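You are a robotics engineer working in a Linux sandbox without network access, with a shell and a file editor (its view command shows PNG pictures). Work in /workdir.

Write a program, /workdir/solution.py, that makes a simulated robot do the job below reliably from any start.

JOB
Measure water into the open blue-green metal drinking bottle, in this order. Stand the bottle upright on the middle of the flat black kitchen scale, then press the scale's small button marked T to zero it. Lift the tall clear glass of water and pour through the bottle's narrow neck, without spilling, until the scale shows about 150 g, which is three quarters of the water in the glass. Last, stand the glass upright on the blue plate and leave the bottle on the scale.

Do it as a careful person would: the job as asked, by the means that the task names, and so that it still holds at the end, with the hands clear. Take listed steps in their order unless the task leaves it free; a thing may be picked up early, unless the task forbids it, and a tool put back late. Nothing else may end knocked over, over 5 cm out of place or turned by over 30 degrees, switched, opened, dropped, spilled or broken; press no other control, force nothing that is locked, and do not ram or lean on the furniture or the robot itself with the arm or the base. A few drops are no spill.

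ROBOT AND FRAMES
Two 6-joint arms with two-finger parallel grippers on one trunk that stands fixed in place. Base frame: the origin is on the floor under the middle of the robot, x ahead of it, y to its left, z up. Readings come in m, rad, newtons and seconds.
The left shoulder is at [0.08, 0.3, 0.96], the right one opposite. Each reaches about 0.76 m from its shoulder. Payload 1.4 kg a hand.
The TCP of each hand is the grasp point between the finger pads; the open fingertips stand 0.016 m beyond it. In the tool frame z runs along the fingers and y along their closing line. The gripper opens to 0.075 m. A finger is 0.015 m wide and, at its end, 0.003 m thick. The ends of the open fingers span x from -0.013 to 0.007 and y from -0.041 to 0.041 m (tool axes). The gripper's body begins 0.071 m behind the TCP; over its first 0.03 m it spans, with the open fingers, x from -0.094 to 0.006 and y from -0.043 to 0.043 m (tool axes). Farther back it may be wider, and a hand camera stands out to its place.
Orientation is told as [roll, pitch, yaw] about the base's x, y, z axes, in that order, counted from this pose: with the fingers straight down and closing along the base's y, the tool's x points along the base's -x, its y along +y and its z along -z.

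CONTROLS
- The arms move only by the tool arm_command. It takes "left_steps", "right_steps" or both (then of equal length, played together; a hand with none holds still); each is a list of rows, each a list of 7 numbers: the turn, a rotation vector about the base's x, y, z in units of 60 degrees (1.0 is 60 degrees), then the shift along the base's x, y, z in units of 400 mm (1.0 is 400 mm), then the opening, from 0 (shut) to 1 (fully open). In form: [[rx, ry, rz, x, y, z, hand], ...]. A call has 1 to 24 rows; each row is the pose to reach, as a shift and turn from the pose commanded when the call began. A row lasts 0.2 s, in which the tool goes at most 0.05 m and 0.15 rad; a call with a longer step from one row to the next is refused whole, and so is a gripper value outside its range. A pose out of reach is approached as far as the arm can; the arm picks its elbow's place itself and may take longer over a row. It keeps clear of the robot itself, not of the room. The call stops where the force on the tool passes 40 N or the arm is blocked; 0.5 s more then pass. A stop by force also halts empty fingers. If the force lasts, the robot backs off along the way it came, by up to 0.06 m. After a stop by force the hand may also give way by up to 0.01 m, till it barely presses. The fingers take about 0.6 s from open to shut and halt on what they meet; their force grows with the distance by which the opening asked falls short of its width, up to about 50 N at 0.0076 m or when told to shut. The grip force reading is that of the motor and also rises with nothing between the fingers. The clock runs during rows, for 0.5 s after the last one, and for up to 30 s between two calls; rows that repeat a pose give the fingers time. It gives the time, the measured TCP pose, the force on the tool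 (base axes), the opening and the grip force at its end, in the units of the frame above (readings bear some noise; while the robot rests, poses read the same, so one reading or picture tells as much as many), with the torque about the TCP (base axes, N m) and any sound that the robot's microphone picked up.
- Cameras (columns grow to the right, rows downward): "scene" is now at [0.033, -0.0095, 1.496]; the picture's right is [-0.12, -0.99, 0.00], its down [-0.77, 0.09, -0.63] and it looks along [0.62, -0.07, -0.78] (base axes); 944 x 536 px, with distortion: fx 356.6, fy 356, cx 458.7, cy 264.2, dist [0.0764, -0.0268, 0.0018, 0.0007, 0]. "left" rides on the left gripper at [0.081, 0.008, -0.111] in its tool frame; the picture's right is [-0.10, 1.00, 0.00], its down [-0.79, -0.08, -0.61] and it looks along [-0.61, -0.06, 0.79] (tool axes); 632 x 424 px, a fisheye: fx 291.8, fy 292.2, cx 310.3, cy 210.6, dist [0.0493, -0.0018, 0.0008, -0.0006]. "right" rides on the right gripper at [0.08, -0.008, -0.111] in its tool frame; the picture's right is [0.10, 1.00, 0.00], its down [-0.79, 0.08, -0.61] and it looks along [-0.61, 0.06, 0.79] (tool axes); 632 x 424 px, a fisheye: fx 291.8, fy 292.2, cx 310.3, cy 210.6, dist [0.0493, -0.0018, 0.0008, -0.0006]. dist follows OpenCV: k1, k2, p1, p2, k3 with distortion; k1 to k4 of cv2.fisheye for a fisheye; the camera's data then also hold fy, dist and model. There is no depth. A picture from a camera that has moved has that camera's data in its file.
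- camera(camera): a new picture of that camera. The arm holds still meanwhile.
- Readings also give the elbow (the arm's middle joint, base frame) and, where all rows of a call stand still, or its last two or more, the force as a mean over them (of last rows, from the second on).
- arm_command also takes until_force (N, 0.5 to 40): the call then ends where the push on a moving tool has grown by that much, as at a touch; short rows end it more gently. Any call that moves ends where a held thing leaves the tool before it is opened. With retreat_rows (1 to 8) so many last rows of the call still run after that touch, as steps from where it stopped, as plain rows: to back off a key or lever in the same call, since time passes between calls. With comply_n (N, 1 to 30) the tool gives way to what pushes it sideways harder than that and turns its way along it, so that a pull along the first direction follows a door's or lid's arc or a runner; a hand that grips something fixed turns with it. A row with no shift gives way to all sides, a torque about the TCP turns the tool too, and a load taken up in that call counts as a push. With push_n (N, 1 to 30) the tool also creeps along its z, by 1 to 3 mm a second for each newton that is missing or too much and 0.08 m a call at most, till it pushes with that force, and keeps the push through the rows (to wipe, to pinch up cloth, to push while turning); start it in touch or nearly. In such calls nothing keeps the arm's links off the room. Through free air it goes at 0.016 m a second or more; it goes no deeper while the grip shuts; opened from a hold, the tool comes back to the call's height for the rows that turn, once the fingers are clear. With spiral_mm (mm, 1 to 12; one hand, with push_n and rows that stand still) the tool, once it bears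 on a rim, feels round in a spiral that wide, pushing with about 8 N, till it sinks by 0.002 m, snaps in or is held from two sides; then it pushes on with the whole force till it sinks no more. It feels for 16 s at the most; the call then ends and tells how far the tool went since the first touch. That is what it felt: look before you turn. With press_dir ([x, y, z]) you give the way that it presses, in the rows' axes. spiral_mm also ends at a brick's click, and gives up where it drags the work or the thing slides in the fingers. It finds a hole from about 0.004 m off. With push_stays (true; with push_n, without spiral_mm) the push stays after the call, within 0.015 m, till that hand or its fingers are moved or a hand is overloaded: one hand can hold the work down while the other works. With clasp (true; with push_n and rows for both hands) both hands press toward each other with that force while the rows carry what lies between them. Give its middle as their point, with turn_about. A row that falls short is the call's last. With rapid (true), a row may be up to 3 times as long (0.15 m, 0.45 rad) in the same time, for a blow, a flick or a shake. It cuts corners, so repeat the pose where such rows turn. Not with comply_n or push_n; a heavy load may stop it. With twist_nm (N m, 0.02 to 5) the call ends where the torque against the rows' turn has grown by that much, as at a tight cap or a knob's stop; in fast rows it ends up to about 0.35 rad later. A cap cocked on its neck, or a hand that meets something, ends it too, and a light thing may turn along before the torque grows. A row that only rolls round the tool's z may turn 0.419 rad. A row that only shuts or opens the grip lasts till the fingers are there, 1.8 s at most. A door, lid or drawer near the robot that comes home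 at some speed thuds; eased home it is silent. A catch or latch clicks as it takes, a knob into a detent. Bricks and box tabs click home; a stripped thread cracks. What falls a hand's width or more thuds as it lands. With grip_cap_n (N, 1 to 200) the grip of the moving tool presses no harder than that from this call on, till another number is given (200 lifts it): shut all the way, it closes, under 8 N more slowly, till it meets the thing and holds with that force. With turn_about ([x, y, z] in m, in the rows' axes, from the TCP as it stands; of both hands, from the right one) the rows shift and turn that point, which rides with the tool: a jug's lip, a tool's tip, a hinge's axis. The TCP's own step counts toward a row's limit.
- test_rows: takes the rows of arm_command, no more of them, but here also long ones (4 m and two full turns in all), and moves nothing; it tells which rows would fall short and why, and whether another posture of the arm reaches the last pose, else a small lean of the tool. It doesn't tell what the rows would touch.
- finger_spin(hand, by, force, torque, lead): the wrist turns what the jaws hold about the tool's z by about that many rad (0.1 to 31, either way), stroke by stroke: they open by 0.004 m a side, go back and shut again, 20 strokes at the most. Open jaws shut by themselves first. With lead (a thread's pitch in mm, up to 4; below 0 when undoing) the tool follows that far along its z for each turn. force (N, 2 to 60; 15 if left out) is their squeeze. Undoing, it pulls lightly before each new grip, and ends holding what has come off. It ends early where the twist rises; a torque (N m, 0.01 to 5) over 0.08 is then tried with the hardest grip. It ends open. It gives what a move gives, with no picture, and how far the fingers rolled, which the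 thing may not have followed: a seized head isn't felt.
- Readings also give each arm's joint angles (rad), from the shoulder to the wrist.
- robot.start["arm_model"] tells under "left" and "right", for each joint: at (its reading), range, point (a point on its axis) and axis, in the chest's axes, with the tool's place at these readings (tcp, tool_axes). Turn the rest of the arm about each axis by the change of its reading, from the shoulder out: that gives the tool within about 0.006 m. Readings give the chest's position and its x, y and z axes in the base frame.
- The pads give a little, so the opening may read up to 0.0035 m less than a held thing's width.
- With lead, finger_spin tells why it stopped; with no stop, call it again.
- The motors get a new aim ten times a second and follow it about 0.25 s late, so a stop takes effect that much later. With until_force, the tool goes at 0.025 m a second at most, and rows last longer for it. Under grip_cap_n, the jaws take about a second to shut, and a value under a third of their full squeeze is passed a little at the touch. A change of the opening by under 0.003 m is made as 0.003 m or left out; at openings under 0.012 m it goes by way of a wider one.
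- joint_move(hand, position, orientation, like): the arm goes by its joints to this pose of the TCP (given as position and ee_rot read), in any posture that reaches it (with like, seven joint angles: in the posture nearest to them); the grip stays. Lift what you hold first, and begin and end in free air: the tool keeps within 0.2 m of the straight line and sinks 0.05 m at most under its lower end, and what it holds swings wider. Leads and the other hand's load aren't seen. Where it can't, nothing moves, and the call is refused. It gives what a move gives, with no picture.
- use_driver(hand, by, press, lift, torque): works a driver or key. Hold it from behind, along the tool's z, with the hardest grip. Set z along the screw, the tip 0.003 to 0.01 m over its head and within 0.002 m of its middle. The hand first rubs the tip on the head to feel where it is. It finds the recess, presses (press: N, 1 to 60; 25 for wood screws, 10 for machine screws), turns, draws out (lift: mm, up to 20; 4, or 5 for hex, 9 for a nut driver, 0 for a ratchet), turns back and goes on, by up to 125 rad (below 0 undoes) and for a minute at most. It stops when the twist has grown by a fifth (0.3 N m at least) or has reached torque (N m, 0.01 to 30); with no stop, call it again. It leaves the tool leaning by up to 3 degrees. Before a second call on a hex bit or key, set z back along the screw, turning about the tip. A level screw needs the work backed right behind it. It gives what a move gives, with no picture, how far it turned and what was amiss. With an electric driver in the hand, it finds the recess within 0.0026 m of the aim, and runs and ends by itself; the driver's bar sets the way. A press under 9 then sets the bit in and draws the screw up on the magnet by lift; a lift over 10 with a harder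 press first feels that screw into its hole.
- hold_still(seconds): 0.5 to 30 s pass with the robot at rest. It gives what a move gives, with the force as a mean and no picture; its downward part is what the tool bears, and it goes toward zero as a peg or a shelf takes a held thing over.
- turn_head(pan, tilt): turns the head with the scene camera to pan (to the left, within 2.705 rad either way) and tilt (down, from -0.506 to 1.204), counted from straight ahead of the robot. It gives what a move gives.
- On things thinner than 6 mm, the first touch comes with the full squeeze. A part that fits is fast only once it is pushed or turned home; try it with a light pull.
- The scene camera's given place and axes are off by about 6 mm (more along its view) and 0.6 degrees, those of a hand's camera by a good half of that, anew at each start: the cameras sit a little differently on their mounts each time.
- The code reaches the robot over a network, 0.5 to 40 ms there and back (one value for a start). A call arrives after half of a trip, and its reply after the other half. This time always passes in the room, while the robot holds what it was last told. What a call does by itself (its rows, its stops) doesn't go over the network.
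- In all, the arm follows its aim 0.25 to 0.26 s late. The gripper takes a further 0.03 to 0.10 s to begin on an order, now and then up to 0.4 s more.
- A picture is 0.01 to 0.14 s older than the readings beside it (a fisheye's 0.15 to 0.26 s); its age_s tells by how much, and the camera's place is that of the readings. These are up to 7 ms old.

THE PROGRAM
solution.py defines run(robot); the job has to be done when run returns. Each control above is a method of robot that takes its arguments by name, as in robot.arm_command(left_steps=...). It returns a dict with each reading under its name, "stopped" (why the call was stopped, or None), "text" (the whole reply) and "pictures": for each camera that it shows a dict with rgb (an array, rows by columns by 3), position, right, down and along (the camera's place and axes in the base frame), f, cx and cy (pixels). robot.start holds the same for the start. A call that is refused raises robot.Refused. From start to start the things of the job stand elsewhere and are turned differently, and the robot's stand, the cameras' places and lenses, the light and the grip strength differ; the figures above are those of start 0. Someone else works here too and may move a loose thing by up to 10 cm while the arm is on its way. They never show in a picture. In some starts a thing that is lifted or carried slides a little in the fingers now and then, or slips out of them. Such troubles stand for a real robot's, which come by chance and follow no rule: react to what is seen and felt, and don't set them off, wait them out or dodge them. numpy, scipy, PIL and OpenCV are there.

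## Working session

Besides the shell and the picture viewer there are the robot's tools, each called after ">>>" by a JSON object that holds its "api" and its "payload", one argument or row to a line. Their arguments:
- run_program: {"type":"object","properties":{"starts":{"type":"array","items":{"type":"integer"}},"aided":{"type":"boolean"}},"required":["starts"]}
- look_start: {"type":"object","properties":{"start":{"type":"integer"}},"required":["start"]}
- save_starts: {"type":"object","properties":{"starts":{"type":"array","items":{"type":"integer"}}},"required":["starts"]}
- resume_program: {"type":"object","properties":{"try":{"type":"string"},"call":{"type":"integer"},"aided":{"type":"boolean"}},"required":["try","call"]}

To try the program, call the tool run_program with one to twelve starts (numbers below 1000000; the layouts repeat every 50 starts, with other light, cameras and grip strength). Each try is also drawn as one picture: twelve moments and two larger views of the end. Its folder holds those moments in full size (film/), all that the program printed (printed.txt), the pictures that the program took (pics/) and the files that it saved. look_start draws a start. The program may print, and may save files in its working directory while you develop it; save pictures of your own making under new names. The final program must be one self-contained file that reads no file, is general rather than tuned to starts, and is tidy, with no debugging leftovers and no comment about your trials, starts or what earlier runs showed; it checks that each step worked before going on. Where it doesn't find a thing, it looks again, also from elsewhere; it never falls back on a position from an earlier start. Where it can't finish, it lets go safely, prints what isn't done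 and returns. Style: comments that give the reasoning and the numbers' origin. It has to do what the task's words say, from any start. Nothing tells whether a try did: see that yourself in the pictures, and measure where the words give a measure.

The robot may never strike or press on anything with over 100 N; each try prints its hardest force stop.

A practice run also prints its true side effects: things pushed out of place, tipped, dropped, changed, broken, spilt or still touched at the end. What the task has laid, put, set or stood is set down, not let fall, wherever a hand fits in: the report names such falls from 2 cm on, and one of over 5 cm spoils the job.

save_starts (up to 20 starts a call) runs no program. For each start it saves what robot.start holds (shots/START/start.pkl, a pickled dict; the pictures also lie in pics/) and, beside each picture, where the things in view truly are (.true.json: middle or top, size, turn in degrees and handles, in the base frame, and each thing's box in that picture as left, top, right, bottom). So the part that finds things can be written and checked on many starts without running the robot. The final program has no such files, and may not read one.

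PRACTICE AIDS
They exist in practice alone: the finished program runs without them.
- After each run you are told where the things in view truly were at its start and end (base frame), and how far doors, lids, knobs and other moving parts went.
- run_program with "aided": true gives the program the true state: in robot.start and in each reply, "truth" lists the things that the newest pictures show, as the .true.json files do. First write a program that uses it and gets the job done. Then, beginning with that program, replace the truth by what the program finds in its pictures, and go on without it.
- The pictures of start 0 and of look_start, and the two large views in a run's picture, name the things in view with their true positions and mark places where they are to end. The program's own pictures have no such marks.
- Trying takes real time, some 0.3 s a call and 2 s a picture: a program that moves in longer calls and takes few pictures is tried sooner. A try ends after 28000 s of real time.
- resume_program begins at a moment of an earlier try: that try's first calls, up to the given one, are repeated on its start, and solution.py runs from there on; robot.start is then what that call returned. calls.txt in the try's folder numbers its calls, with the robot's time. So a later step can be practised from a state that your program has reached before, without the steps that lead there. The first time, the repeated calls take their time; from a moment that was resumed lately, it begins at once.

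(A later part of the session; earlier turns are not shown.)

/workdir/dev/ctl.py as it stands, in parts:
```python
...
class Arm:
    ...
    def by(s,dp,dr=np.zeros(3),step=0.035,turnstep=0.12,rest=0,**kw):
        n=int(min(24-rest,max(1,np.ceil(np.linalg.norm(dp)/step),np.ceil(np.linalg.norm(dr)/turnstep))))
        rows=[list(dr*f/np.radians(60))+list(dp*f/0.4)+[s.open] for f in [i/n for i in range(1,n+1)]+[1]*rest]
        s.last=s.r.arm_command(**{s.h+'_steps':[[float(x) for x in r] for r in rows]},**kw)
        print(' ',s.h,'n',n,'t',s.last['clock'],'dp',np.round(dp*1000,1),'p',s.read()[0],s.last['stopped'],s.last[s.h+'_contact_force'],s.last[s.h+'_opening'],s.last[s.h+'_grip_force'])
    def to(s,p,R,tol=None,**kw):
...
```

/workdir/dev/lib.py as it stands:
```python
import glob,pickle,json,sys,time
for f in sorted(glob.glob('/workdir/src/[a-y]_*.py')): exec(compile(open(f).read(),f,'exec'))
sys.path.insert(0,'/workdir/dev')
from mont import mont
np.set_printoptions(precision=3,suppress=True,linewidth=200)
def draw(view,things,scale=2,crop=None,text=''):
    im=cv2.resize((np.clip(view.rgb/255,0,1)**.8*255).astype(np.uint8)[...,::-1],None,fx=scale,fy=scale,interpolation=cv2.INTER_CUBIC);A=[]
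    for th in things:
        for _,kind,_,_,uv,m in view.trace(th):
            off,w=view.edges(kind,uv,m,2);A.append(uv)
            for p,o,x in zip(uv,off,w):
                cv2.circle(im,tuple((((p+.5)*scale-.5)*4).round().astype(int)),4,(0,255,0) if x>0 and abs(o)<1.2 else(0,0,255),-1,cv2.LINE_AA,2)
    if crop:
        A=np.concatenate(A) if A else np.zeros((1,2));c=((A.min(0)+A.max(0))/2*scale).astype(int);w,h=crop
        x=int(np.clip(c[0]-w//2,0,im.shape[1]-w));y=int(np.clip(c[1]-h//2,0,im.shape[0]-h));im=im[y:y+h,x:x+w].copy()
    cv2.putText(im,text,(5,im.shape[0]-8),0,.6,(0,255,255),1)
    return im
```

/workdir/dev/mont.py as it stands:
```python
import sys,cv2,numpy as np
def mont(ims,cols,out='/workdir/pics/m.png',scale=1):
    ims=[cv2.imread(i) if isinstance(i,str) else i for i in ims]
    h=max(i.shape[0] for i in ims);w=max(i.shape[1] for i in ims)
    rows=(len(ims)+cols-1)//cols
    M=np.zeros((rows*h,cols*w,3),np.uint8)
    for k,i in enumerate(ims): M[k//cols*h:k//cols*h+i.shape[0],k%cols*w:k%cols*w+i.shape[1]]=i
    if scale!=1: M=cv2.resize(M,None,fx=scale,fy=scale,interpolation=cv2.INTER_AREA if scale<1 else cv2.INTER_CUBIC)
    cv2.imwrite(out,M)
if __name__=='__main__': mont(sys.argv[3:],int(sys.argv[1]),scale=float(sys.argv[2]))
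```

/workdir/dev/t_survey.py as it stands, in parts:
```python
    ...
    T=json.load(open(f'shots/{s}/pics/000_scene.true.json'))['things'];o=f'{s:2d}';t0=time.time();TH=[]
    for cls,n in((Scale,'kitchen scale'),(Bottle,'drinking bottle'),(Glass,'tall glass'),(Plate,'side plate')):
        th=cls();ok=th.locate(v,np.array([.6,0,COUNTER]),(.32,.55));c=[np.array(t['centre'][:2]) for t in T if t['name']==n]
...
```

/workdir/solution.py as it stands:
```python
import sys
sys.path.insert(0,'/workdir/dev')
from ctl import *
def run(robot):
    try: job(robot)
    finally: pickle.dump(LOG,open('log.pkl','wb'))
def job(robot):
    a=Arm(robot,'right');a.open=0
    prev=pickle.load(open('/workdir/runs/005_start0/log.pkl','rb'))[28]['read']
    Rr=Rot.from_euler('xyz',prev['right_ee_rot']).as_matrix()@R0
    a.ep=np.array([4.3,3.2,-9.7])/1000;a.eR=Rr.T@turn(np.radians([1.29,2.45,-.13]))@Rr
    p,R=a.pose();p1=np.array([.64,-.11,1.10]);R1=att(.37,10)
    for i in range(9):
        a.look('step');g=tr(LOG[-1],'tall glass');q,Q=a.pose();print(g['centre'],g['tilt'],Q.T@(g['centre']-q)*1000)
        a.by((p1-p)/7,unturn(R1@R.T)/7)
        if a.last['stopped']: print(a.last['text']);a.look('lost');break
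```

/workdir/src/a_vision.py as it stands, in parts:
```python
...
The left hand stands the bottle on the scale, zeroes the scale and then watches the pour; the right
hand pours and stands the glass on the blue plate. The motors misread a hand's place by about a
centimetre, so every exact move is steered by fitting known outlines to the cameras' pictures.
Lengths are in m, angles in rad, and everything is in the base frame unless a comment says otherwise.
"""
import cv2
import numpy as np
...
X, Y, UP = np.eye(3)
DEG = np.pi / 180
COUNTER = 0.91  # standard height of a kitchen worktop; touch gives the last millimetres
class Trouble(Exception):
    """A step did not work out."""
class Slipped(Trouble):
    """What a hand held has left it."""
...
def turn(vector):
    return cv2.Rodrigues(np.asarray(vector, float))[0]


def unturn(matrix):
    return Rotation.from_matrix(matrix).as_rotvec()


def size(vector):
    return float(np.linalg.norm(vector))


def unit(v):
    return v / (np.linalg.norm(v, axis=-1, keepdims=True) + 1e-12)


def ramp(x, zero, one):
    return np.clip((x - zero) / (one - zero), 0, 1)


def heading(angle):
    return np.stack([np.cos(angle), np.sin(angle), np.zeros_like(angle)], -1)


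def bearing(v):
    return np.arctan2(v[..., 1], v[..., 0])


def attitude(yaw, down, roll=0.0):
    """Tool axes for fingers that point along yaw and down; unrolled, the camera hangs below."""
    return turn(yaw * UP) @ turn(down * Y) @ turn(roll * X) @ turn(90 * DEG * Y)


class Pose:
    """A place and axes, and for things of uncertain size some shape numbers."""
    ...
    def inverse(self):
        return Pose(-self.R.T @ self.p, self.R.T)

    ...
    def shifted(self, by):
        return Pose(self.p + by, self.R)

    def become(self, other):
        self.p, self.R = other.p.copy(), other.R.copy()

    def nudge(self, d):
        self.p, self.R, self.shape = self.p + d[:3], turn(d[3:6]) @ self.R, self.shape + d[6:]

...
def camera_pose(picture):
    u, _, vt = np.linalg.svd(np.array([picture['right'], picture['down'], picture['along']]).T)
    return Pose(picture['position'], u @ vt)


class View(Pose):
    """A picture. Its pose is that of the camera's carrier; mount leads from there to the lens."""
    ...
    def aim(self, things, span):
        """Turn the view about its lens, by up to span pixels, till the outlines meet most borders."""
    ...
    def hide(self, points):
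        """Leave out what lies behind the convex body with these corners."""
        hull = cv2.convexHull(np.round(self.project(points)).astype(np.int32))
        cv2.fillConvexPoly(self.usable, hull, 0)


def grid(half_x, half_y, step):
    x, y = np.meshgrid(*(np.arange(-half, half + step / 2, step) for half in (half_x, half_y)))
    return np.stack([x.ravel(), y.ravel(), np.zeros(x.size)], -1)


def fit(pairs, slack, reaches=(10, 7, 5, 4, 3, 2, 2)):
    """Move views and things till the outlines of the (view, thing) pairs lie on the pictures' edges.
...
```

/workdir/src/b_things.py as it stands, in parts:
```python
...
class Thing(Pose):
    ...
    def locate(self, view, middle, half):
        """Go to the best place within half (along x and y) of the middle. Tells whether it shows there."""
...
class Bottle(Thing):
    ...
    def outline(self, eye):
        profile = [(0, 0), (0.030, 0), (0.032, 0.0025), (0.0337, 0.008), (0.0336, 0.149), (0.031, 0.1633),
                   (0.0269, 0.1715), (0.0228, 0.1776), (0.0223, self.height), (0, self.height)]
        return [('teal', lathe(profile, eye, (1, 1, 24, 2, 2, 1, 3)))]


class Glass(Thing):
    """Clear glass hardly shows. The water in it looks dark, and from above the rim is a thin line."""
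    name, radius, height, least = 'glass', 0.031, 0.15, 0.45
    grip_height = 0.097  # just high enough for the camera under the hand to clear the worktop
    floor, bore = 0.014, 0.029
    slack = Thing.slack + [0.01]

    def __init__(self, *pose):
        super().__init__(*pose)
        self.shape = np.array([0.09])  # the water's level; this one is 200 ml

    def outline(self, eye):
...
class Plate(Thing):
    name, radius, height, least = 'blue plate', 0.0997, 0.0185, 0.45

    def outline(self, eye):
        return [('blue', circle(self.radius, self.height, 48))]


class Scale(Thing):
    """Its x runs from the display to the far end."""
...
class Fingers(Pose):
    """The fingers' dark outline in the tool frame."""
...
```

```bash
cd /workdir && sed -i "s/'blue plate', 0.0997, 0.0185, 0.45/'blue plate', 0.0997, 0.02, 0.45/; s/'glass', 0.031, 0.15, 0.45/'glass', 0.031, 0.15, 0.55/" src/b_things.py && cat > src/d_arm.py <<'EOF'
# ---------------------------------------------------------------- the arms

# Balls (x, y, z, radius in the tool frame) round the camera, its bracket, the gripper and the wrist.
HAND = np.array([(0.088, 0, -0.117, 0.024), (0.04, 0, -0.12, 0.025), (-0.044, 0, -0.115, 0.045),
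                 (-0.044, 0, -0.18, 0.04), (-0.08, 0.03, -0.085, 0.018), (-0.08, -0.03, -0.085, 0.018),
                 (-0.01, 0.035, -0.08, 0.018), (-0.01, -0.035, -0.08, 0.018)])
FREE, CAREFUL = 0.2, 0.06  # top speeds in m/s; turns go at three times as many rad/s


def crowding(tool, things):
    """A cost that rises as the hand comes within 2 cm of the worktop or of the things."""
    balls = tool.point(HAND[:, :3])
    gaps = [balls[:, 2] - COUNTER]
    for thing in things:
        offset = balls - thing.p
        gaps.append(np.hypot(np.maximum(np.hypot(*offset[:, :2].T) - thing.radius, 0),
                             np.maximum(offset[:, 2] - thing.height, 0)))
    return float((np.maximum(1 - (np.array(gaps) - HAND[:, 3]).min(1) / 0.02, 0) ** 2).sum())


class Arm:
    """One arm, its camera, and what it holds."""

    def __init__(self, robot, side):
        self.robot, self.side, self.sign = robot, side, 1 if side == 'left' else -1
        self.readings = robot.start
        self.model = {key: np.array(value) for key, value in robot.start['arm_model'][side].items()}
        self.chest = np.array(robot.start['chest position'])
        self.shoulder = self.chest + self.model['point'][0]
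        self.jaws = 1.0
        # True pose less read pose, as shift and turn in the arm's upright plane. Links droop, so
        # the first guess is low and nose down; every look corrects it.
        self.error = np.array([0.004, 0, -0.01, 0, 2.5 * DEG, 0])
        self.mount = None
        self.load, self.hold = None, None  # the held thing, and its pose in the tool frame

    def reading(self, name):
        return np.array(self.readings[f'{self.side}_{name}'])

    def read_pose(self):
        return Pose(self.reading('position'),
                    Rotation.from_euler('xyz', self.reading('ee_rot')).as_matrix() @ np.diag([-1, 1, -1]))

    def plane(self):
        return turn(self.reading('joint angles')[0] * UP)

    def pose(self):
        pose = self.read_pose()
        pose.nudge(np.r_[self.plane() @ self.error[:3], self.plane() @ self.error[3:], []])
        return pose

    def learn(self, true):
        read, back = self.read_pose(), self.plane().T
        self.error = np.r_[back @ (true.p - read.p), back @ unturn(true.R @ read.R.T)]

    def toward(self, point):
        return bearing(point - self.shoulder)

    def strain(self, tool):
        """A cost that rises as the joints near their ends and soars where the pose is out of reach."""
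        m = self.model
        low, high = m['range'].T
        q = m['at'].copy()
        q[0] = self.toward(tool.point([-0.044, 0, -0.18]))  # the arm's plane holds the wrist
        for _ in range(25):  # damped least squares
            link, points, axes = Pose(self.chest), [], []
            for point, axis, angle in zip(m['point'], m['axis'], q - m['at']):
                points.append(link.point(point))
                axes.append(link.R @ axis)
                link = link * Pose(point - turn(axis * angle) @ point, turn(axis * angle))
            tip = link * Pose(m['tcp'], m['tool_axes'].T)
            miss = np.r_[tool.p - tip.p, 0.3 * unturn(tool.R @ tip.R.T)]
            if size(miss) < 2e-4:
                break
            jacobian = np.vstack([np.cross(axes, tip.p - np.array(points)).T, 0.3 * np.array(axes).T])
            step = jacobian.T @ np.linalg.solve(jacobian @ jacobian.T + 1e-4 * np.eye(6), miss)
            q = np.clip(q + step * min(1, 0.6 / np.abs(step).max()), low, high)
        room = np.minimum(q - low, high - q)[high > low]
        stretch = size(points[4] - points[1]) / (size(points[3] - points[1]) + size(points[4] - points[3]))
        return 300 * size(miss) + float((ramp(room, 0.35, 0) ** 2).sum() + ramp(stretch, 0.93, 1) ** 2)

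    def step(self, shift=np.zeros(3), spin=np.zeros(3), speed=CAREFUL, rest=0, **options):
        """Change the commanded pose by this much, easing in and out."""
        seconds = np.pi / 2 * max(size(shift), size(spin) / 3) / speed
        count = int(np.clip(np.ceil(seconds / 0.2), 1, 24 - rest))
        shares = list((1 - np.cos(np.pi * np.arange(1, count + 1) / count)) / 2) + [1] * rest
        rows = [[*map(float, share * np.r_[spin / (60 * DEG), shift / 0.4]), self.jaws] for share in shares]
        self.readings = self.robot.arm_command(**{self.side + '_steps': rows}, **options)
        if self.load is not None and self.reading('opening') < 2 * self.load.radius - 0.012:
            raise Slipped(f'the {self.load.name} slipped out of the fingers')
        if self.load is not None:
            self.load.become(self.pose() * self.hold)

    def miss(self, target):
        pose = self.pose()
        return target.p - pose.p, unturn(target.R @ pose.R.T)

    def go(self, target, within=0.01, speed=CAREFUL, stride=0.3):
        """Bring the tool to the target. The soft joints fall short, so what is missing is asked for again."""
        tries = 0
        while tries < 7:
            shift, spin = self.miss(target)
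            # Friction holds the arm over a centimetre up and down, so height gets more leeway.
            if size(shift * [1, 1, 0.6]) < within and size(spin) < max(5 * within, 0.8 * DEG):
                return True
            share = min(1, stride / max(size(shift), size(spin) / 3))
            tries += 1 if share == 1 else 0.3
            self.step(share * shift, share * spin, speed)
        return False

    def grip(self, jaws):
        self.jaws = jaws
        self.step(rest=4)

    def park(self):
        """Beside the shoulder, short of the worktop and out of the head camera's view."""
        self.go(Pose(self.shoulder * [1, 1, 0] + [0.19, 0.1 * self.sign, COUNTER + 0.17],
                     attitude(0.45 * self.sign, 25 * DEG)), 0.03, FREE)

    def calibrate(self):
        """The camera sits a few millimetres off its stated place; the fingers in its picture tell how."""
        self.readings = self.robot.hold_still(seconds=0.5)
        picture = self.robot.camera(camera=self.side)['pictures'][self.side]
        stated = self.read_pose().inverse() * camera_pose(picture)
        fingers, trials = Fingers(self.reading('opening')), []
        for offset in grid(0.003, 0.003, 0.003):
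            for depth in (-0.005, 0, 0.005):
                view = View(picture, Pose(offset + depth * UP), stated) if not trials else copy.copy(trials[0][1])
                view.become(Pose(offset + depth * UP))
                trials.append((fit([(view, fingers)], {view: [0.004] * 3 + [0.005] * 3}, (6, 4, 3, 2))[0], view))
        share, view = max(trials, key=lambda trial: trial[0])
        self.mount = view.lens if share > 0.6 else stated
        print(self.side, 'mount', round(share, 2), view.p * 1000, unturn(view.R) / DEG)  #DBG
        return share > 0.6

    def look(self):
        """A picture from the hand at rest, with the gripper masked out."""
        self.readings = self.robot.hold_still(seconds=0.5)
        view = View(self.robot.camera(camera=self.side)['pictures'][self.side], self.pose(), self.mount)
        edge = Fingers(self.reading('opening')).outline(None)[0][1][0]
        for side in (-1, 1):
            view.hide(view.point(edge[side * edge[:, 1] >= 0]))
        view.hide(view.point([(x, y, z) for x, z in ((0.008, -0.045), (-0.03, -0.1)) for y in (-0.06, 0, 0.06)]))
        return view


EOF
sed -i 's/^import cv2$/import copy\n\nimport cv2/' src/a_vision.py
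cat > src/f_job.py <<'EOF'
# ---------------------------------------------------------------- the job

HEAD_POSES = ((0, 0.8), (0.35, 0.9), (-0.35, 0.9), (0, 0.6), (0, 1.05))
PITCH = 12 * DEG  # nearly level for reach, yet steep enough to keep the hand's camera off the worktop
DEPTH = 0.008  # the pads close this far past a round thing's axis, so the squeeze cannot drive it out


class Job:
    def __init__(self, robot):
        self.robot = robot
        self.left, self.right = Arm(robot, 'left'), Arm(robot, 'right')
        self.scale, self.bottle, self.glass, self.plate = self.things = Scale(), Bottle(), Glass(), Plate()
        self.head_mount = Pose()

    # ------------------------------------------------------------ seeing

    def scene(self):
        return View(self.robot.camera(camera='scene')['pictures']['scene'], None, self.head_mount)

    def prepare(self):
        """Take both hands up and back, where they neither hide nor threaten anything."""
        for arm in (self.left, self.right):
            pose = arm.pose()
            arm.go(Pose([0.26, 0.36 * arm.sign, COUNTER + 0.14], pose.R), 0.04, FREE)
            arm.park()
            arm.calibrate()
        self.robot.turn_head(pan=HEAD_POSES[0][0], tilt=HEAD_POSES[0][1])

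    def survey(self):
        view = self.scene()
        seen = [thing for thing in self.things if thing.locate(view, np.array([0.6, 0, COUNTER]), (0.32, 0.55))]
        # The things' known sizes correct the head camera's stated height and tilt.
        stated = Pose(view.p, view.R)
        shares = fit([(view, thing) for thing in seen],
                     {view: [0.006] * 3 + [0.01] * 3, **{thing: [0.05, 0.05] + thing.slack[2:] for thing in seen}},
                     (4, 3, 2, 2))
        self.head_mount = stated.inverse() * view.lens
        note('survey', view, seen, shares)  #DBG
        for thing in self.things:
            if thing not in seen:
                self.find(thing)

    def find(self, thing):
        """Find a thing on the worktop afresh, if need be with the head turned other ways."""
        for pan, tilt in HEAD_POSES:
            self.robot.turn_head(pan=pan, tilt=tilt)
            if thing.locate(self.scene(), np.array([0.6, 0, COUNTER]), (0.32, 0.55)):
                self.robot.turn_head(pan=HEAD_POSES[0][0], tilt=HEAD_POSES[0][1])
                return
        raise Trouble(f'the {thing.name} is not to be seen standing')

    def still_there(self, thing, view=None):
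        """Follow a thing in the head camera. Tells whether it shows within 12 mm of where it was."""
        view, before = view or self.scene(), thing.p.copy()
        seen = thing.locate(view, before, (0.13, 0.13))
        note('there', view, [thing], thing.dbg)  #DBG
        return seen and size(thing.p - before) < 0.012

    def sight(self, arm, thing, others=(), span=12):
        """Learn from the hand's camera where the hand is beside a thing. Tells whether that showed."""
        view = arm.look()
        view.aim([thing], span)
        slack = {view: [0.012] * 3 + [0.03] * 3, **{other: other.slack for other in others}}
        others = [copy.deepcopy(other) for other in others]
        slack = {view: [0.012] * 3 + [0.03] * 3, **{other: other.slack for other in others}}
        shares = fit([(view, each) for each in [thing] + others], slack, (14, 10, 7, 5, 3, 2, 2))
        if shares[0] >= thing.least:
            arm.learn(view)
        note('sight', view, [thing] + others, shares, arm)  #DBG
        return shares[0] >= thing.least

    # ------------------------------------------------------------ taking and setting down

    def others(self, thing):
        return [other for other in self.things if other is not thing]

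    def pick(self, arm, thing):
        """Take a standing thing from the side."""
        def stand_off(yaw, back):
            return Pose(thing.p + (thing.grip_height + 0.2 * back) * UP + (DEPTH - back) * heading(yaw), attitude(yaw, PITCH))

        def cost(yaw):
            poses = [stand_off(yaw, back) for back in (0, 0.06, 0.12)]
            return abs(yaw - straight) + sum(arm.strain(pose) + crowding(pose, self.others(thing)) for pose in poses)

        straight = arm.toward(thing.p)
        yaw = min(straight + np.arange(-75, 76, 15) * DEG, key=cost)
        print('pick', thing.name, 'yaw off', round((yaw - straight) / DEG), 'cost', round(cost(yaw), 2))  #DBG
        for back, span in ((0.125, 60), (0.125, 16), (0.075, 16), (0.04, 12), (0, 12)):
            arm.go(stand_off(yaw, back), 0.01 if span > 20 else 0.003, FREE if span > 20 else CAREFUL)
            if not self.sight(arm, thing, [self.bottle] if thing is self.glass else [], span):
                raise Trouble('lost sight')
        arm.go(stand_off(yaw, 0), 0.002)
        arm.grip(0.0)
        if abs(arm.reading('opening') - 2 * thing.radius) > 0.006:
            raise Trouble('missed')
        arm.load, arm.hold = thing, arm.pose().inverse() * Pose(thing.p, turn(yaw * UP))
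        self.check_hold(arm, True)

    def check_hold(self, arm, fresh=False):
        """See how the load sits in the fingers."""
        view, thing = arm.look(), arm.load
        # The pads centre it and keep its axis square to their closing line.
        axis = unit(arm.hold.R[:, 2] * [1, 0, 1])
        arm.hold = Pose(arm.hold.p * [1, 0, 1], np.array([np.cross(Y, axis), Y, axis]).T)
        thing.become(view * arm.hold)
        trial = copy.deepcopy(thing)
        share = fit([(view, trial)], {trial: [0.005] * 3 + [0.05] * 3}, (10, 7, 5, 3, 2, 2))[0]
        note('hold', view, [trial], [share], arm)  #DBG

    def carry(self, arm, foot, yaw, within=0.005, stride=0.06):
        return arm.go(Pose(foot, turn(yaw * UP)) * arm.hold.inverse(), within, CAREFUL, stride)

    def lift(self, arm):
        thing = arm.load
        self.carry(arm, thing.p + 0.045 * UP, bearing(thing.R[:, 0]), 0.008, 0.02)
        self.check_hold(arm)

    def set_down(self, arm, base, spot):
        """Stand the load on a spot given in the frame of the base."""
        thing = arm.load
        straight = arm.toward(base.point(spot))
        yaw = straight
        self.carry(arm, base.point(spot) + 0.03 * UP, yaw)
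        self.check_hold(arm)
        view = self.scene()
        self.still_there(base, view)
        trial = copy.deepcopy(thing)
        share = fit([(view, trial)], {trial: [0.008] * 3 + [0.03] * 3})[0]
        note('over', view, [trial], [share], arm)  #DBG
        target = Pose(base.point(spot), turn(yaw * UP)) * arm.hold.inverse()
        stalled = 0
        for _ in range(25):
            shift, spin = arm.miss(target)
            before = arm.pose().p[2]
            arm.step(np.r_[shift[:2], -0.006], spin)
            print(f'  down {arm.miss(target)[0][2] * -1000:.1f}', arm.reading('contact_force'), end='')  #DBG
            stalled = stalled + 1 if before - arm.pose().p[2] < 0.002 else 0
            if stalled >= 4 and arm.miss(target)[0][2] > -0.015:
                break
        note('down', self.scene(), [thing], [], arm)  #DBG
        arm.load = None
        arm.grip(1.0)
        thing.become(Pose(base.point(spot)))
        pose = arm.pose()
        arm.go(pose.shifted(0.11 * (0.2 * UP - heading(yaw))), 0.01, CAREFUL, 0.04)

    # ------------------------------------------------------------ the scale

    def press_button(self):
        arm, tip = self.left, np.array([0.002, 0, 0.016])

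        def over(R, height):
            return Pose(self.scale.point(self.scale.button) + height * UP - R @ tip, R)

        def cost(choice):
            yaw, down, roll = choice
            pose = over(attitude(straight + yaw, down, roll), 0)
            return (abs(yaw) + abs(down - 55 * DEG) + 0.2 * abs(roll) + arm.strain(pose.shifted(0.02 * UP))
                    + 2 * crowding(pose, [self.bottle, self.glass]))

        straight = arm.toward(self.scale.point(self.scale.button))
        yaw, down, roll = choice = min(itertools.product(np.array([-20, 0, 20]) * DEG, np.arange(25, 66, 10) * DEG,
                                                         np.arange(-90, 91, 45) * DEG), key=cost)
        print('press', np.array(choice) / DEG, round(cost(choice), 2))  #DBG
        R = attitude(straight + yaw, down, roll)
        arm.jaws = 0.0
        arm.go(over(R, 0.07).shifted(-0.06 * heading(straight + yaw)), 0.015, FREE)
        for height, span in ((0.06, 40), (0.03, 12), (0.018, 8)):
            arm.go(over(R, height), 0.003)
            self.sight(arm, self.scale, [self.bottle], span)
        stalled = 0
        for _ in range(14):
            shift, spin = arm.miss(over(R, 0))
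            before = arm.pose().p[2]
            arm.step(np.r_[shift[:2], -0.005], spin)
            print(f'  down {arm.miss(over(R, 0))[0][2] * -1000:.1f}', end='')  #DBG
            stalled = stalled + 1 if before - arm.pose().p[2] < 0.0015 else 0
            if stalled >= 3 and arm.miss(over(R, 0))[0][2] > -0.006:
                break
        self.sight(arm, self.scale, [self.bottle], 8)  #DBG
        arm.go(over(R, 0.05), 0.01)
        arm.go(over(R, 0.09).shifted(-0.08 * heading(straight + yaw)), 0.02, FREE)

    def watch(self):
        """Hold the left camera where it sees the display, the bottle and the pour side by side."""
        arm = self.left
        line = arm.toward(self.bottle.p)
        lens = self.bottle.p * [1, 1, 0] + (COUNTER + 0.19) * UP - 0.25 * heading(line + 8 * DEG)
        # Rolled on its side, the camera's wide angle runs upright and it looks 37 degrees left of the fingers.
        R = attitude(line - 30 * DEG, 10 * DEG, -90 * DEG)
        target = Pose(lens - R @ arm.mount.p, R)
        print('watch', target.p - self.bottle.p, arm.strain(target))  #DBG
        arm.go(target, 0.01, FREE)
        self.sight(arm, self.scale, [self.bottle], 40)

    # ------------------------------------------------------------ pouring

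    def pour_pose(self, yaw, spin, tilt):
        """The tool's pose for a tilt of the glass, whose lip nears the mouth as the tilt grows."""
        R = turn(yaw * UP) @ turn(-tilt * X) @ turn(-spin * UP)
        far = ramp(tilt, 56 * DEG, 25 * DEG)
        height = (0.013 + 0.014 * np.cos(tilt)) / np.sin(max(tilt, 55 * DEG))
        lip = (self.bottle.point(self.bottle.height * UP) + (height + 0.005 * far) * UP
               - (0.008 + 0.07 * far) * heading(yaw + 90 * DEG) - 0.06 * far * heading(yaw))
        local = self.glass.radius * heading(90 * DEG + spin) + self.glass.height * UP
        return Pose(lip - R @ local, R) * self.right.hold.inverse()

    def pour(self):
        arm = self.right
        straight = arm.toward(self.bottle.p)

        def cost(choice):
            return 0.5 * sum(np.abs(choice)) + sum(arm.strain(self.pour_pose(straight + choice[0], choice[1], tilt * DEG))
                                                   for tilt in (30, 56, 82))

        turn_by, spin = choice = min(itertools.product(np.arange(-10, 21, 5) * DEG, np.arange(0, 21, 10) * DEG), key=cost)
        yaw = straight + turn_by
        print('pour', np.array(choice) / DEG, cost(choice))  #DBG
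        for tilt in (15, 30, 45, 55, 60, 63, 66, 69, 72, 75, 77, 79, 80, 81):
            arm.go(self.pour_pose(yaw, spin, tilt * DEG), 0.002 if tilt > 50 else 0.006, CAREFUL, 0.06)
            view = arm.look()
            trial = copy.deepcopy(self.scale)
            shares = fit([(view, self.bottle), (view, trial)], {view: [0.006] * 3 + [0.02] * 3, trial: [.003, .003, 0, 0, 0, .02]})
            arm.learn(view)
            note(f'tilt{tilt}', view, [self.bottle, trial], shares, arm)  #DBG
            self.sight(self.left, self.scale, [self.bottle], 4)
            note('scene', self.scene(), [self.glass], [], arm)  #DBG
        for tilt in (65, 45, 20, 0):
            arm.go(self.pour_pose(yaw, spin, tilt * DEG), 0.006, CAREFUL, 0.06)
        self.sight(self.left, self.scale, [self.bottle], 4)

    def do(self):
        self.prepare()
        self.survey()
        self.pick(self.left, self.bottle)
        self.lift(self.left)
        self.set_down(self.left, self.scale, self.scale.pan)
        self.still_there(self.bottle)
        self.press_button()
        self.watch()
        self.still_there(self.glass)
        self.pick(self.right, self.glass)
        self.lift(self.right)
        self.pour()
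        self.left.park()
        self.set_down(self.right, self.plate, 0.006 * UP - 0.01 * heading(self.right.toward(self.plate.p)) @ self.plate.R)
        self.right.park()


def run(robot):
    Job(robot).do()
EOF
sed -i 's/^import copy$/import copy\nimport itertools/' src/a_vision.py
cat > src/z_dev.py <<'EOF'


# ================================================================ development only
import pickle, traceback, os
np.set_printoptions(precision=1, suppress=True, linewidth=200)
NOTES, CALLS = [], []
NAMES = {'bottle': 'drinking bottle', 'glass': 'tall glass', 'scale': 'kitchen scale', 'blue plate': 'side plate'}
def _pack(r):
    r = dict(r)
    if r.get('pictures'):
        r['pictures'] = {k: {**p, 'rgb': cv2.imencode('.png', p['rgb'], [cv2.IMWRITE_PNG_COMPRESSION, 1])[1]} for k, p in r['pictures'].items()}
    return r
def _unpack(r):
    r = dict(r)
    if r.get('pictures'):
        r['pictures'] = {k: {**p, 'rgb': cv2.imdecode(p['rgb'], 1)} for k, p in r['pictures'].items()}
    return r
def true_foot(thing, call=-1):
    c = [t for t in (CALLS[call][2].get('truth') or []) if t['name'] == NAMES.get(getattr(thing, 'name', ''))]
    if not c: return None
    t = min(c, key=lambda t: size(np.array(t['centre']) - thing.p))
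    return np.array(t['centre']), t.get('tilt')
def note(tag, view, things, shares, arm=None):
    k = max(i for i, c in enumerate(CALLS) if c[0] == 'camera')
    NOTES.append(dict(tag=tag, call=k, cam=CALLS[k][1]['camera'], carrier=(view.p.copy(), view.R.copy()), mount=(view.mount.p, view.mount.R),
                      things=[(type(t).__name__, t.p.copy(), t.R.copy(), t.shape.copy()) for t in things],
                      hold=(arm.hold.p, arm.hold.R) if arm is not None and arm.hold is not None else None))
    o = f'{len(NOTES) - 1} c{k} {tag} {np.round(shares, 2).tolist()}'
    if arm is not None: o += f' err{arm.error[:3] * 1000}{arm.error[3:] / DEG}'
    for t in things:
        tr = true_foot(t, k)
        if tr: o += f' {t.name[:2]}{(t.point(t.height / 2 * UP) - tr[0]) * 1000}' + (f't{t.tilt / DEG:.1f}/{tr[1]}' if tr[1] or t.tilt > .005 else '')
    print(o.replace('  ', ' ').replace('  ', ' '))
class Recorder:
    def __init__(self, robot, old=None, upto=0):
        self.robot, self.old, self.upto = robot, old, upto
        self.Refused = robot.Refused if robot else KeyError
        self.start = _unpack(old[0][2]) if old else robot.start
        CALLS.append(('start', {}, _pack(self.start)))
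    def __getattr__(self, name):
        def call(**kw):
            k = len(CALLS)
            if k <= self.upto:
                assert self.old[k][0] == name, (k, self.old[k][0], name)
                CALLS.append(self.old[k]); return _unpack(self.old[k][2])
            r = getattr(self.robot, name)(**kw)
            CALLS.append((name, kw, _pack(r)))
            if r.get('stopped'): print(f'c{k} STOPPED', r['stopped'])
            return r
        return call
_run = run
def run(robot):
    old, upto = None, 0
    if REPLAY: old, upto = pickle.load(open(f'/workdir/runs/{REPLAY[0]}/log.pkl', 'rb'))['calls'], REPLAY[1]
    try: _run(Recorder(robot, old, upto))
    except Exception: print(traceback.format_exc()[-700:])
    finally:
        pickle.dump(dict(calls=CALLS, notes=NOTES), open('log.pkl', 'wb')); print('calls', len(CALLS))
EOF
cat > build.py <<'EOF'
import glob,sys
src=''.join(open(f).read() for f in sorted(glob.glob('/workdir/src/[a-y]_*.py')))
if sys.argv[1:]==['final']:
    src=''.join(l for l in src.splitlines(True) if '#DBG' not in l)
else:
    src+=open('/workdir/src/z_dev.py').read()+f"REPLAY = {(sys.argv[1],int(sys.argv[2])) if sys.argv[1:] else None}\n"
open('/workdir/solution.py','w').write(src);compile(src,'s','exec');print(len(src.splitlines()),'lines')
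EOF
python3 build.py; cat > dev/t_plan.py <<'EOF'
import sys;sys.path.insert(0,'dev')
from lib import *
class Rb: pass
class Stop(Exception): pass
def stop(*a,**k): raise Stop
for s in (0,4,6,10,11,17,19,29,32,33,37,39):
    r=Rb();r.start=pickle.load(open(f'shots/{s}/start.pkl','rb'));j=Job(r)
    T={t['name']:t for t in json.load(open(f'shots/{s}/pics/000_scene.true.json'))['things']}
    for th,n in((j.scale,'kitchen scale'),(j.bottle,'drinking bottle'),(j.glass,'tall glass')): th.p=np.r_[T[n]['centre'][:2],.91]
    j.plate.p=j.scale.p+[.125,-.19,0];print('---',s,j.scale.p,j.glass.p);t0=time.time()
    for a in(j.left,j.right): a.go=stop;a.mount=Pose([.08,0,-.111])
    def tr(f,*a):
        try: f(*a)
        except Stop: pass
    tr(j.pick,j.left,j.bottle);j.bottle.p=j.scale.point(j.scale.pan);tr(j.press_button);tr(j.watch);tr(j.pick,j.right,j.glass)
    j.right.hold=Pose([DEPTH,0,.097],attitude(0,PITCH)).inverse();tr(j.pour);print(round(time.time()-t0,1),'s')
EOF
python3 dev/t_plan.py | paste -s -d' ' | sed 's/--- /\n/g'
```

```text
891 lines

0 [0.68 0.05 0.91] [ 0.583 -0.177  0.91 ] pick bottle yaw off 0 cost 0.05 press [ 0. 45.  0.] 0.29 watch [-0.112  0.022  0.153] 0.0014238463671960454 pick glass yaw off 0 cost 0.26 pour [ 5. 20.] 6.388277130802445 0.9 s 
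4 [ 0.58 -0.1   0.91] [ 0.411 -0.287  0.91 ] pick bottle yaw off 0 cost 0.07 press [ 0. 45. 45.] 0.44 watch [-0.103  0.051  0.153] 0.0006570128230999361 pick glass yaw off 0 cost 0.31 pour [0. 0.] 0.00993634222545086 0.7 s 
6 [ 0.53 -0.05  0.91] [ 0.37  -0.244  0.91 ] pick bottle yaw off 0 cost 0.01 press [ 0. 55.  0.] 0.02 watch [-0.104  0.049  0.153] 0.005675456040122996 pick glass yaw off 15 cost 0.48 pour [0. 0.] 0.03928166854925323 0.6 s 
10 [ 0.58 -0.1   0.91] [ 0.395 -0.254  0.91 ] pick bottle yaw off 0 cost 0.05 press [ 0. 45. 45.] 0.44 watch [-0.103  0.051  0.153] 0.0006658370948250994 pick glass yaw off 0 cost 0.37 pour [0. 0.] 0.009391885635908951 0.8 s 
11 [ 0.53 -0.05  0.91] [ 0.387 -0.282  0.91 ] pick bottle yaw off 0 cost 0.01 press [ 0. 55.  0.] 0.02 watch [-0.103  0.049  0.153] 0.005627562261084881 pick glass yaw off -15 cost 0.47 pour [0. 0.] 0.036752990738135545 0.6 s 
17 [0.53 0.   0.91] [ 0.441 -0.135  0.91 ] pick bottle yaw off 0 cost 0.01 press [ 0. 45.  0.] 0.18 watch [-0.107  0.042  0.153] 0.004834685788716001 pick glass yaw off 0 cost 0.21 pour [0. 0.] 0.043773667750790377 0.6 s 
19 [ 0.53 -0.05  0.91] [ 0.507 -0.265  0.91 ] pick bottle yaw off 0 cost 0.01 press [ 0. 55.  0.] 0.03 watch [-0.103  0.049  0.153] 0.005638001189440355 pick glass yaw off 0 cost 0.21 pour [0. 0.] 0.038472154472789094 0.6 s 
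29 [ 0.58 -0.05  0.91] [ 0.389 -0.187  0.91 ] pick bottle yaw off 0 cost 0.04 press [ 0. 45.  0.] 0.2 watch [-0.106  0.045  0.153] 0.00040779826942054996 pick glass yaw off 0 cost 0.34 pour [0. 0.] 0.007207605984707701 0.7 s 
32 [ 0.68 -0.05  0.91] [ 0.558 -0.227  0.91 ] pick bottle yaw off 0 cost 0.07 press [ 0. 35. 45.] 0.56 watch [-0.109  0.037  0.153] 0.002787694995368845 pick glass yaw off 0 cost 0.26 pour [ 0. 20.] 0.27457438088034813 0.7 s 
33 [0.53 0.   0.91] [ 0.354 -0.19   0.91 ] pick bottle yaw off 0 cost 0.01 press [ 0. 55.  0.] 0.01 watch [-0.107  0.042  0.153] 0.004749131498735671 pick glass yaw off 15 cost 0.48 pour [0. 0.] 0.032120262999099466 0.6 s 
37 [0.68 0.05 0.91] [ 0.53  -0.142  0.91 ] pick bottle yaw off 0 cost 0.06 press [ 0. 45.  0.] 0.29 watch [-0.112  0.022  0.153] 0.001572449397800309 pick glass yaw off 0 cost 0.27 pour [ 5. 20.] 6.478931911204438 0.9 s 
39 [ 0.53 -0.05  0.91] [ 0.355 -0.161  0.91 ] pick bottle yaw off 0 cost 0.01 press [ 0. 55.  0.] 0.02 watch [-0.104  0.049  0.153] 0.005646882410594069 pick glass yaw off -15 cost 0.47 pour [0. 0.] 0.03577995607428886 0.6 s
```

>>> {"api": "run_program", "payload": {
  "starts": [1],
  "aided": true
}}

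```text
start 1: the program ran to its end; ended at 238 s after 251 calls; force stops 0; side effects: none; picture: runs/008_start1/film.png
truly, at the start (base frame, m): drinking bottle middle [0.445, 0.139, 1.007], turned -58.0 degrees; kitchen scale pan top [0.598, -0.05, 0.928], turned -90.0 degrees; kitchen scale tare button middle [0.494, -0.105, 0.929], slid to -0.0 (shut 0.0, open 0.002); tall glass middle [0.555, -0.313, 0.985], turned 174.0 degrees; side plate middle [0.705, -0.24, 0.92], turned -90.0 degrees; dishwasher power button middle [0.377, 0.188, 0.771], slid to -0.0 (shut 0.0, open 0.002); dishwasher start button middle [0.377, -0.152, 0.771], slid to -0.0 (shut 0.0, open 0.002); dishwasher program dial middle [0.368, 0.128, 0.777], turned to 0.0 degrees (shut 0.0, open 240.0); steel scourer middle [0.58, -0.4, 0.926]; kitchen scale middle [0.58, -0.05, 0.919], turned -90.0 degrees; side plate middle [0.735, 0.21, 0.92], turned -90.0 degrees; teaspoon middle [0.7, -0.37, 0.917], turned -5.0 degrees
truly, at the end (base frame, m): drinking bottle middle [0.598, -0.052, 1.025], turned -76.0 degrees; kitchen scale pan top [0.598, -0.05, 0.928], turned -90.0 degrees; kitchen scale tare button middle [0.494, -0.105, 0.929], slid to -0.0 (shut 0.0, open 0.002); tall glass middle [0.702, -0.247, 0.991], turned -180.0 degrees; side plate middle [0.705, -0.24, 0.92], turned -90.0 degrees; steel scourer middle [0.58, -0.4, 0.926]; dishwasher power button middle [0.377, 0.188, 0.771], slid to -0.0 (shut 0.0, open 0.002); mug middle [0.5, -0.718, 0.957], turned -90.0 degrees; dishwasher start button middle [0.377, -0.152, 0.771], slid to -0.0 (shut 0.0, open 0.002); dishwasher program dial middle [0.368, 0.128, 0.777], turned to 0.0 degrees (shut 0.0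, open 240.0)
truly, parts that move: kitchen scale tare button slides from 0 (shut) to 2 (open) mm: -0 at the start, -0 to 2 on the way, -0 at the end; dishwasher power button slides from 0 (shut) to 2 (open) mm: -0 at the start, -0 to -0 on the way, -0 at the end; dishwasher start button slides from 0 (shut) to 2 (open) mm: -0 at the start, -0 to -0 on the way, -0 at the end; dishwasher program dial turns from 0 (shut) to 240 (open) degrees: 0 at the start, 0 to 0 on the way, 0 at the end; top drawer slides from 0 (shut) to 475 (open) mm: 0 at the start, 0 to 0 on the way, 0 at the end; wall cupboard light button slides from 0 (shut) to 2 (open) mm: -0 at the start, -0 to -0 on the way, -0 at the end
7 c174 tilt69 [0.9, 0.65] err[-1.9 4.4 11.7][-4.7 -1.8 1.1] bo[3.9 1.9 0.5] sc[4.8 2.2 0. ]
48 c176 sight [0.59, 0.83] err[-10. -0.1 -3.4][-4.8 -4.9 1.5] sc[4.8 2.3 0. ] bo[ 7.5 -2.8 0.5]
49 c177 scene [] err[-1.9 4.4 11.7][-4.7 -1.8 1.1] gl[ 4.4 2.6 -0.1]t69.3/69
50 c180 tilt72 [0.9, 0.65] err[-2.1 4.8 11.4][-4.7 -1.7 1.1] bo[3.9 1.9 0.5] sc[4.7 2.1 0. ]
51 c182 sight [0.59, 0.87] err[-9.9 -0.3 -3.6][-4.8 -5. 1.5] sc[4.8 2.3 0. ] bo[ 7.5 -2.8 0.5]
52 c183 scene [] err[-2.1 4.8 11.4][-4.7 -1.7 1.1] gl[4.4 2.1 0.3]t71.9/72
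53 c188 tilt75 [0.88, 0.65] err[-2. 4.8 11.6][-4.6 -1.8 1.1] bo[3.9 1.9 0.5] sc[4.8 2.3 0. ]
54 c190 sight [0.57, 0.84] err[-9.8 0.1 -3.5][-4.9 -4.9 1.5] sc[4.8 2.3 0. ] bo[ 7.3 -2.7 0.5]
55 c191 scene [] err[-2. 4.8 11.6][-4.6 -1.8 1.1] gl[ 4. 2.3 -0.5]t75.4/76
56 c194 tilt77 [0.8, 0.66] err[-2.2 4.8 12. ][-4.6 -1.8 1. ] bo[3.9 1.9 0.5] sc[4.7 2.2 0. ]
57 c196 sight [0.57, 0.91] err[-10. -0.9 -2.9][-4.5 -4.9 1.5] sc[4.8 2.3 0. ] bo[ 7.5 -3.4 0.5]
58 c197 scene [] err[-2.2 4.8 12. ][-4.6 -1.8 1. ] gl[ 4.4 2.8 -0.7]t76.7/77
59 c200 tilt79 [0.81, 0.66] err[-2.2 4.9 12. ][-4.7 -1.7 1. ] bo[3.9 1.9 0.5] sc[4.9 2.3 0. ]
60 c202 sight [0.59, 0.83] err[-9.5 -1.2 -3.6][-4.5 -4.8 1.6] sc[4.8 2.3 0. ] bo[ 7.1 -2.9 0.5]
61 c203 scene [] err[-2.2 4.9 12. ][-4.7 -1.7 1. ] gl[ 3.6 2.1 -1.1]t78.8/79
62 c207 tilt80 [0.68, 0.66] err[-2.2 5.2 12.4][-4.7 -1.7 0.9] bo[3.9 1.9 0.5] sc[4.8 2.2 0. ]
63 c209 sight [0.6, 0.72] err[-11.8 -1.7 -2.7][-4.2 -5.5 1.6] sc[4.8 2.3 0. ] bo[ 8.4 -3.9 0.5]
64 c210 scene [] err[-2.2 5.2 12.4][-4.7 -1.7 0.9] gl[ 4.3 2.1 -1.7]t80.5/81
65 c212 tilt81 [0.76, 0.63] err[-2.2 5.4 12.6][-4.8 -1.6 0.8] bo[3.9 1.9 0.5] sc[4.9 2.4 0. ]
66 c214 sight [0.59, 0.72] err[-12. -2.2 -2.6][-4. -5.6 1.6] sc[4.8 2.3 0. ] bo[ 8.4 -4.1 0.5]
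67 c215 scene [] err[-2.2 5.4 12.6][-4.8 -1.6 0.8] gl[ 4.3 2.1 -1.7]t80.5/81
68 c226 sight [0.56, 0.92] err[-7.3 0.7 0.2][-3.9 -3.7 0.5] sc[4.8 2.3 0. ] bo[ 5.6 -3. 0.5]
69 c233 hold [0.23] err[-2.2 5.4 12.6][-4.8 -1.6 0.8] gl[8. 6.3 4.2]t1.0/1
70 c234 there [0.5, 0.15] bl[5.9 1.7 0. ]
71 c234 over [0.2] err[-2.2 5.4 12.6][-4.8 -1.6 0.8] gl[10.2 6.8 11.1]t0.5/1
  down 29.5 [-5.8 -0.3 -2.7]  down 26.6 [-5.3  0.7 -2.7]  down 21.4 [ 3.3  1.3 -0.5]  down 16.0 [ 0.3  0.4 -1.6]  down 8.9 [ 6.7  2.2 -0.4]  down 4.2 [-6.3 -1.3 -1.7]  down 5.1 [ 2.4  0.7 -0.8]  down 4.6 [-1.6  0.  -2.1]  down 4.4 [-2.2  0.2 -1.3]  down 4.5 [-2.2 -0.2 -0.7]72 c245 down [] err[-2.2 5.4 12.6][-4.8 -1.6 0.8] gl[4.6 5.5 3.3]t1.3/2
calls 252
```

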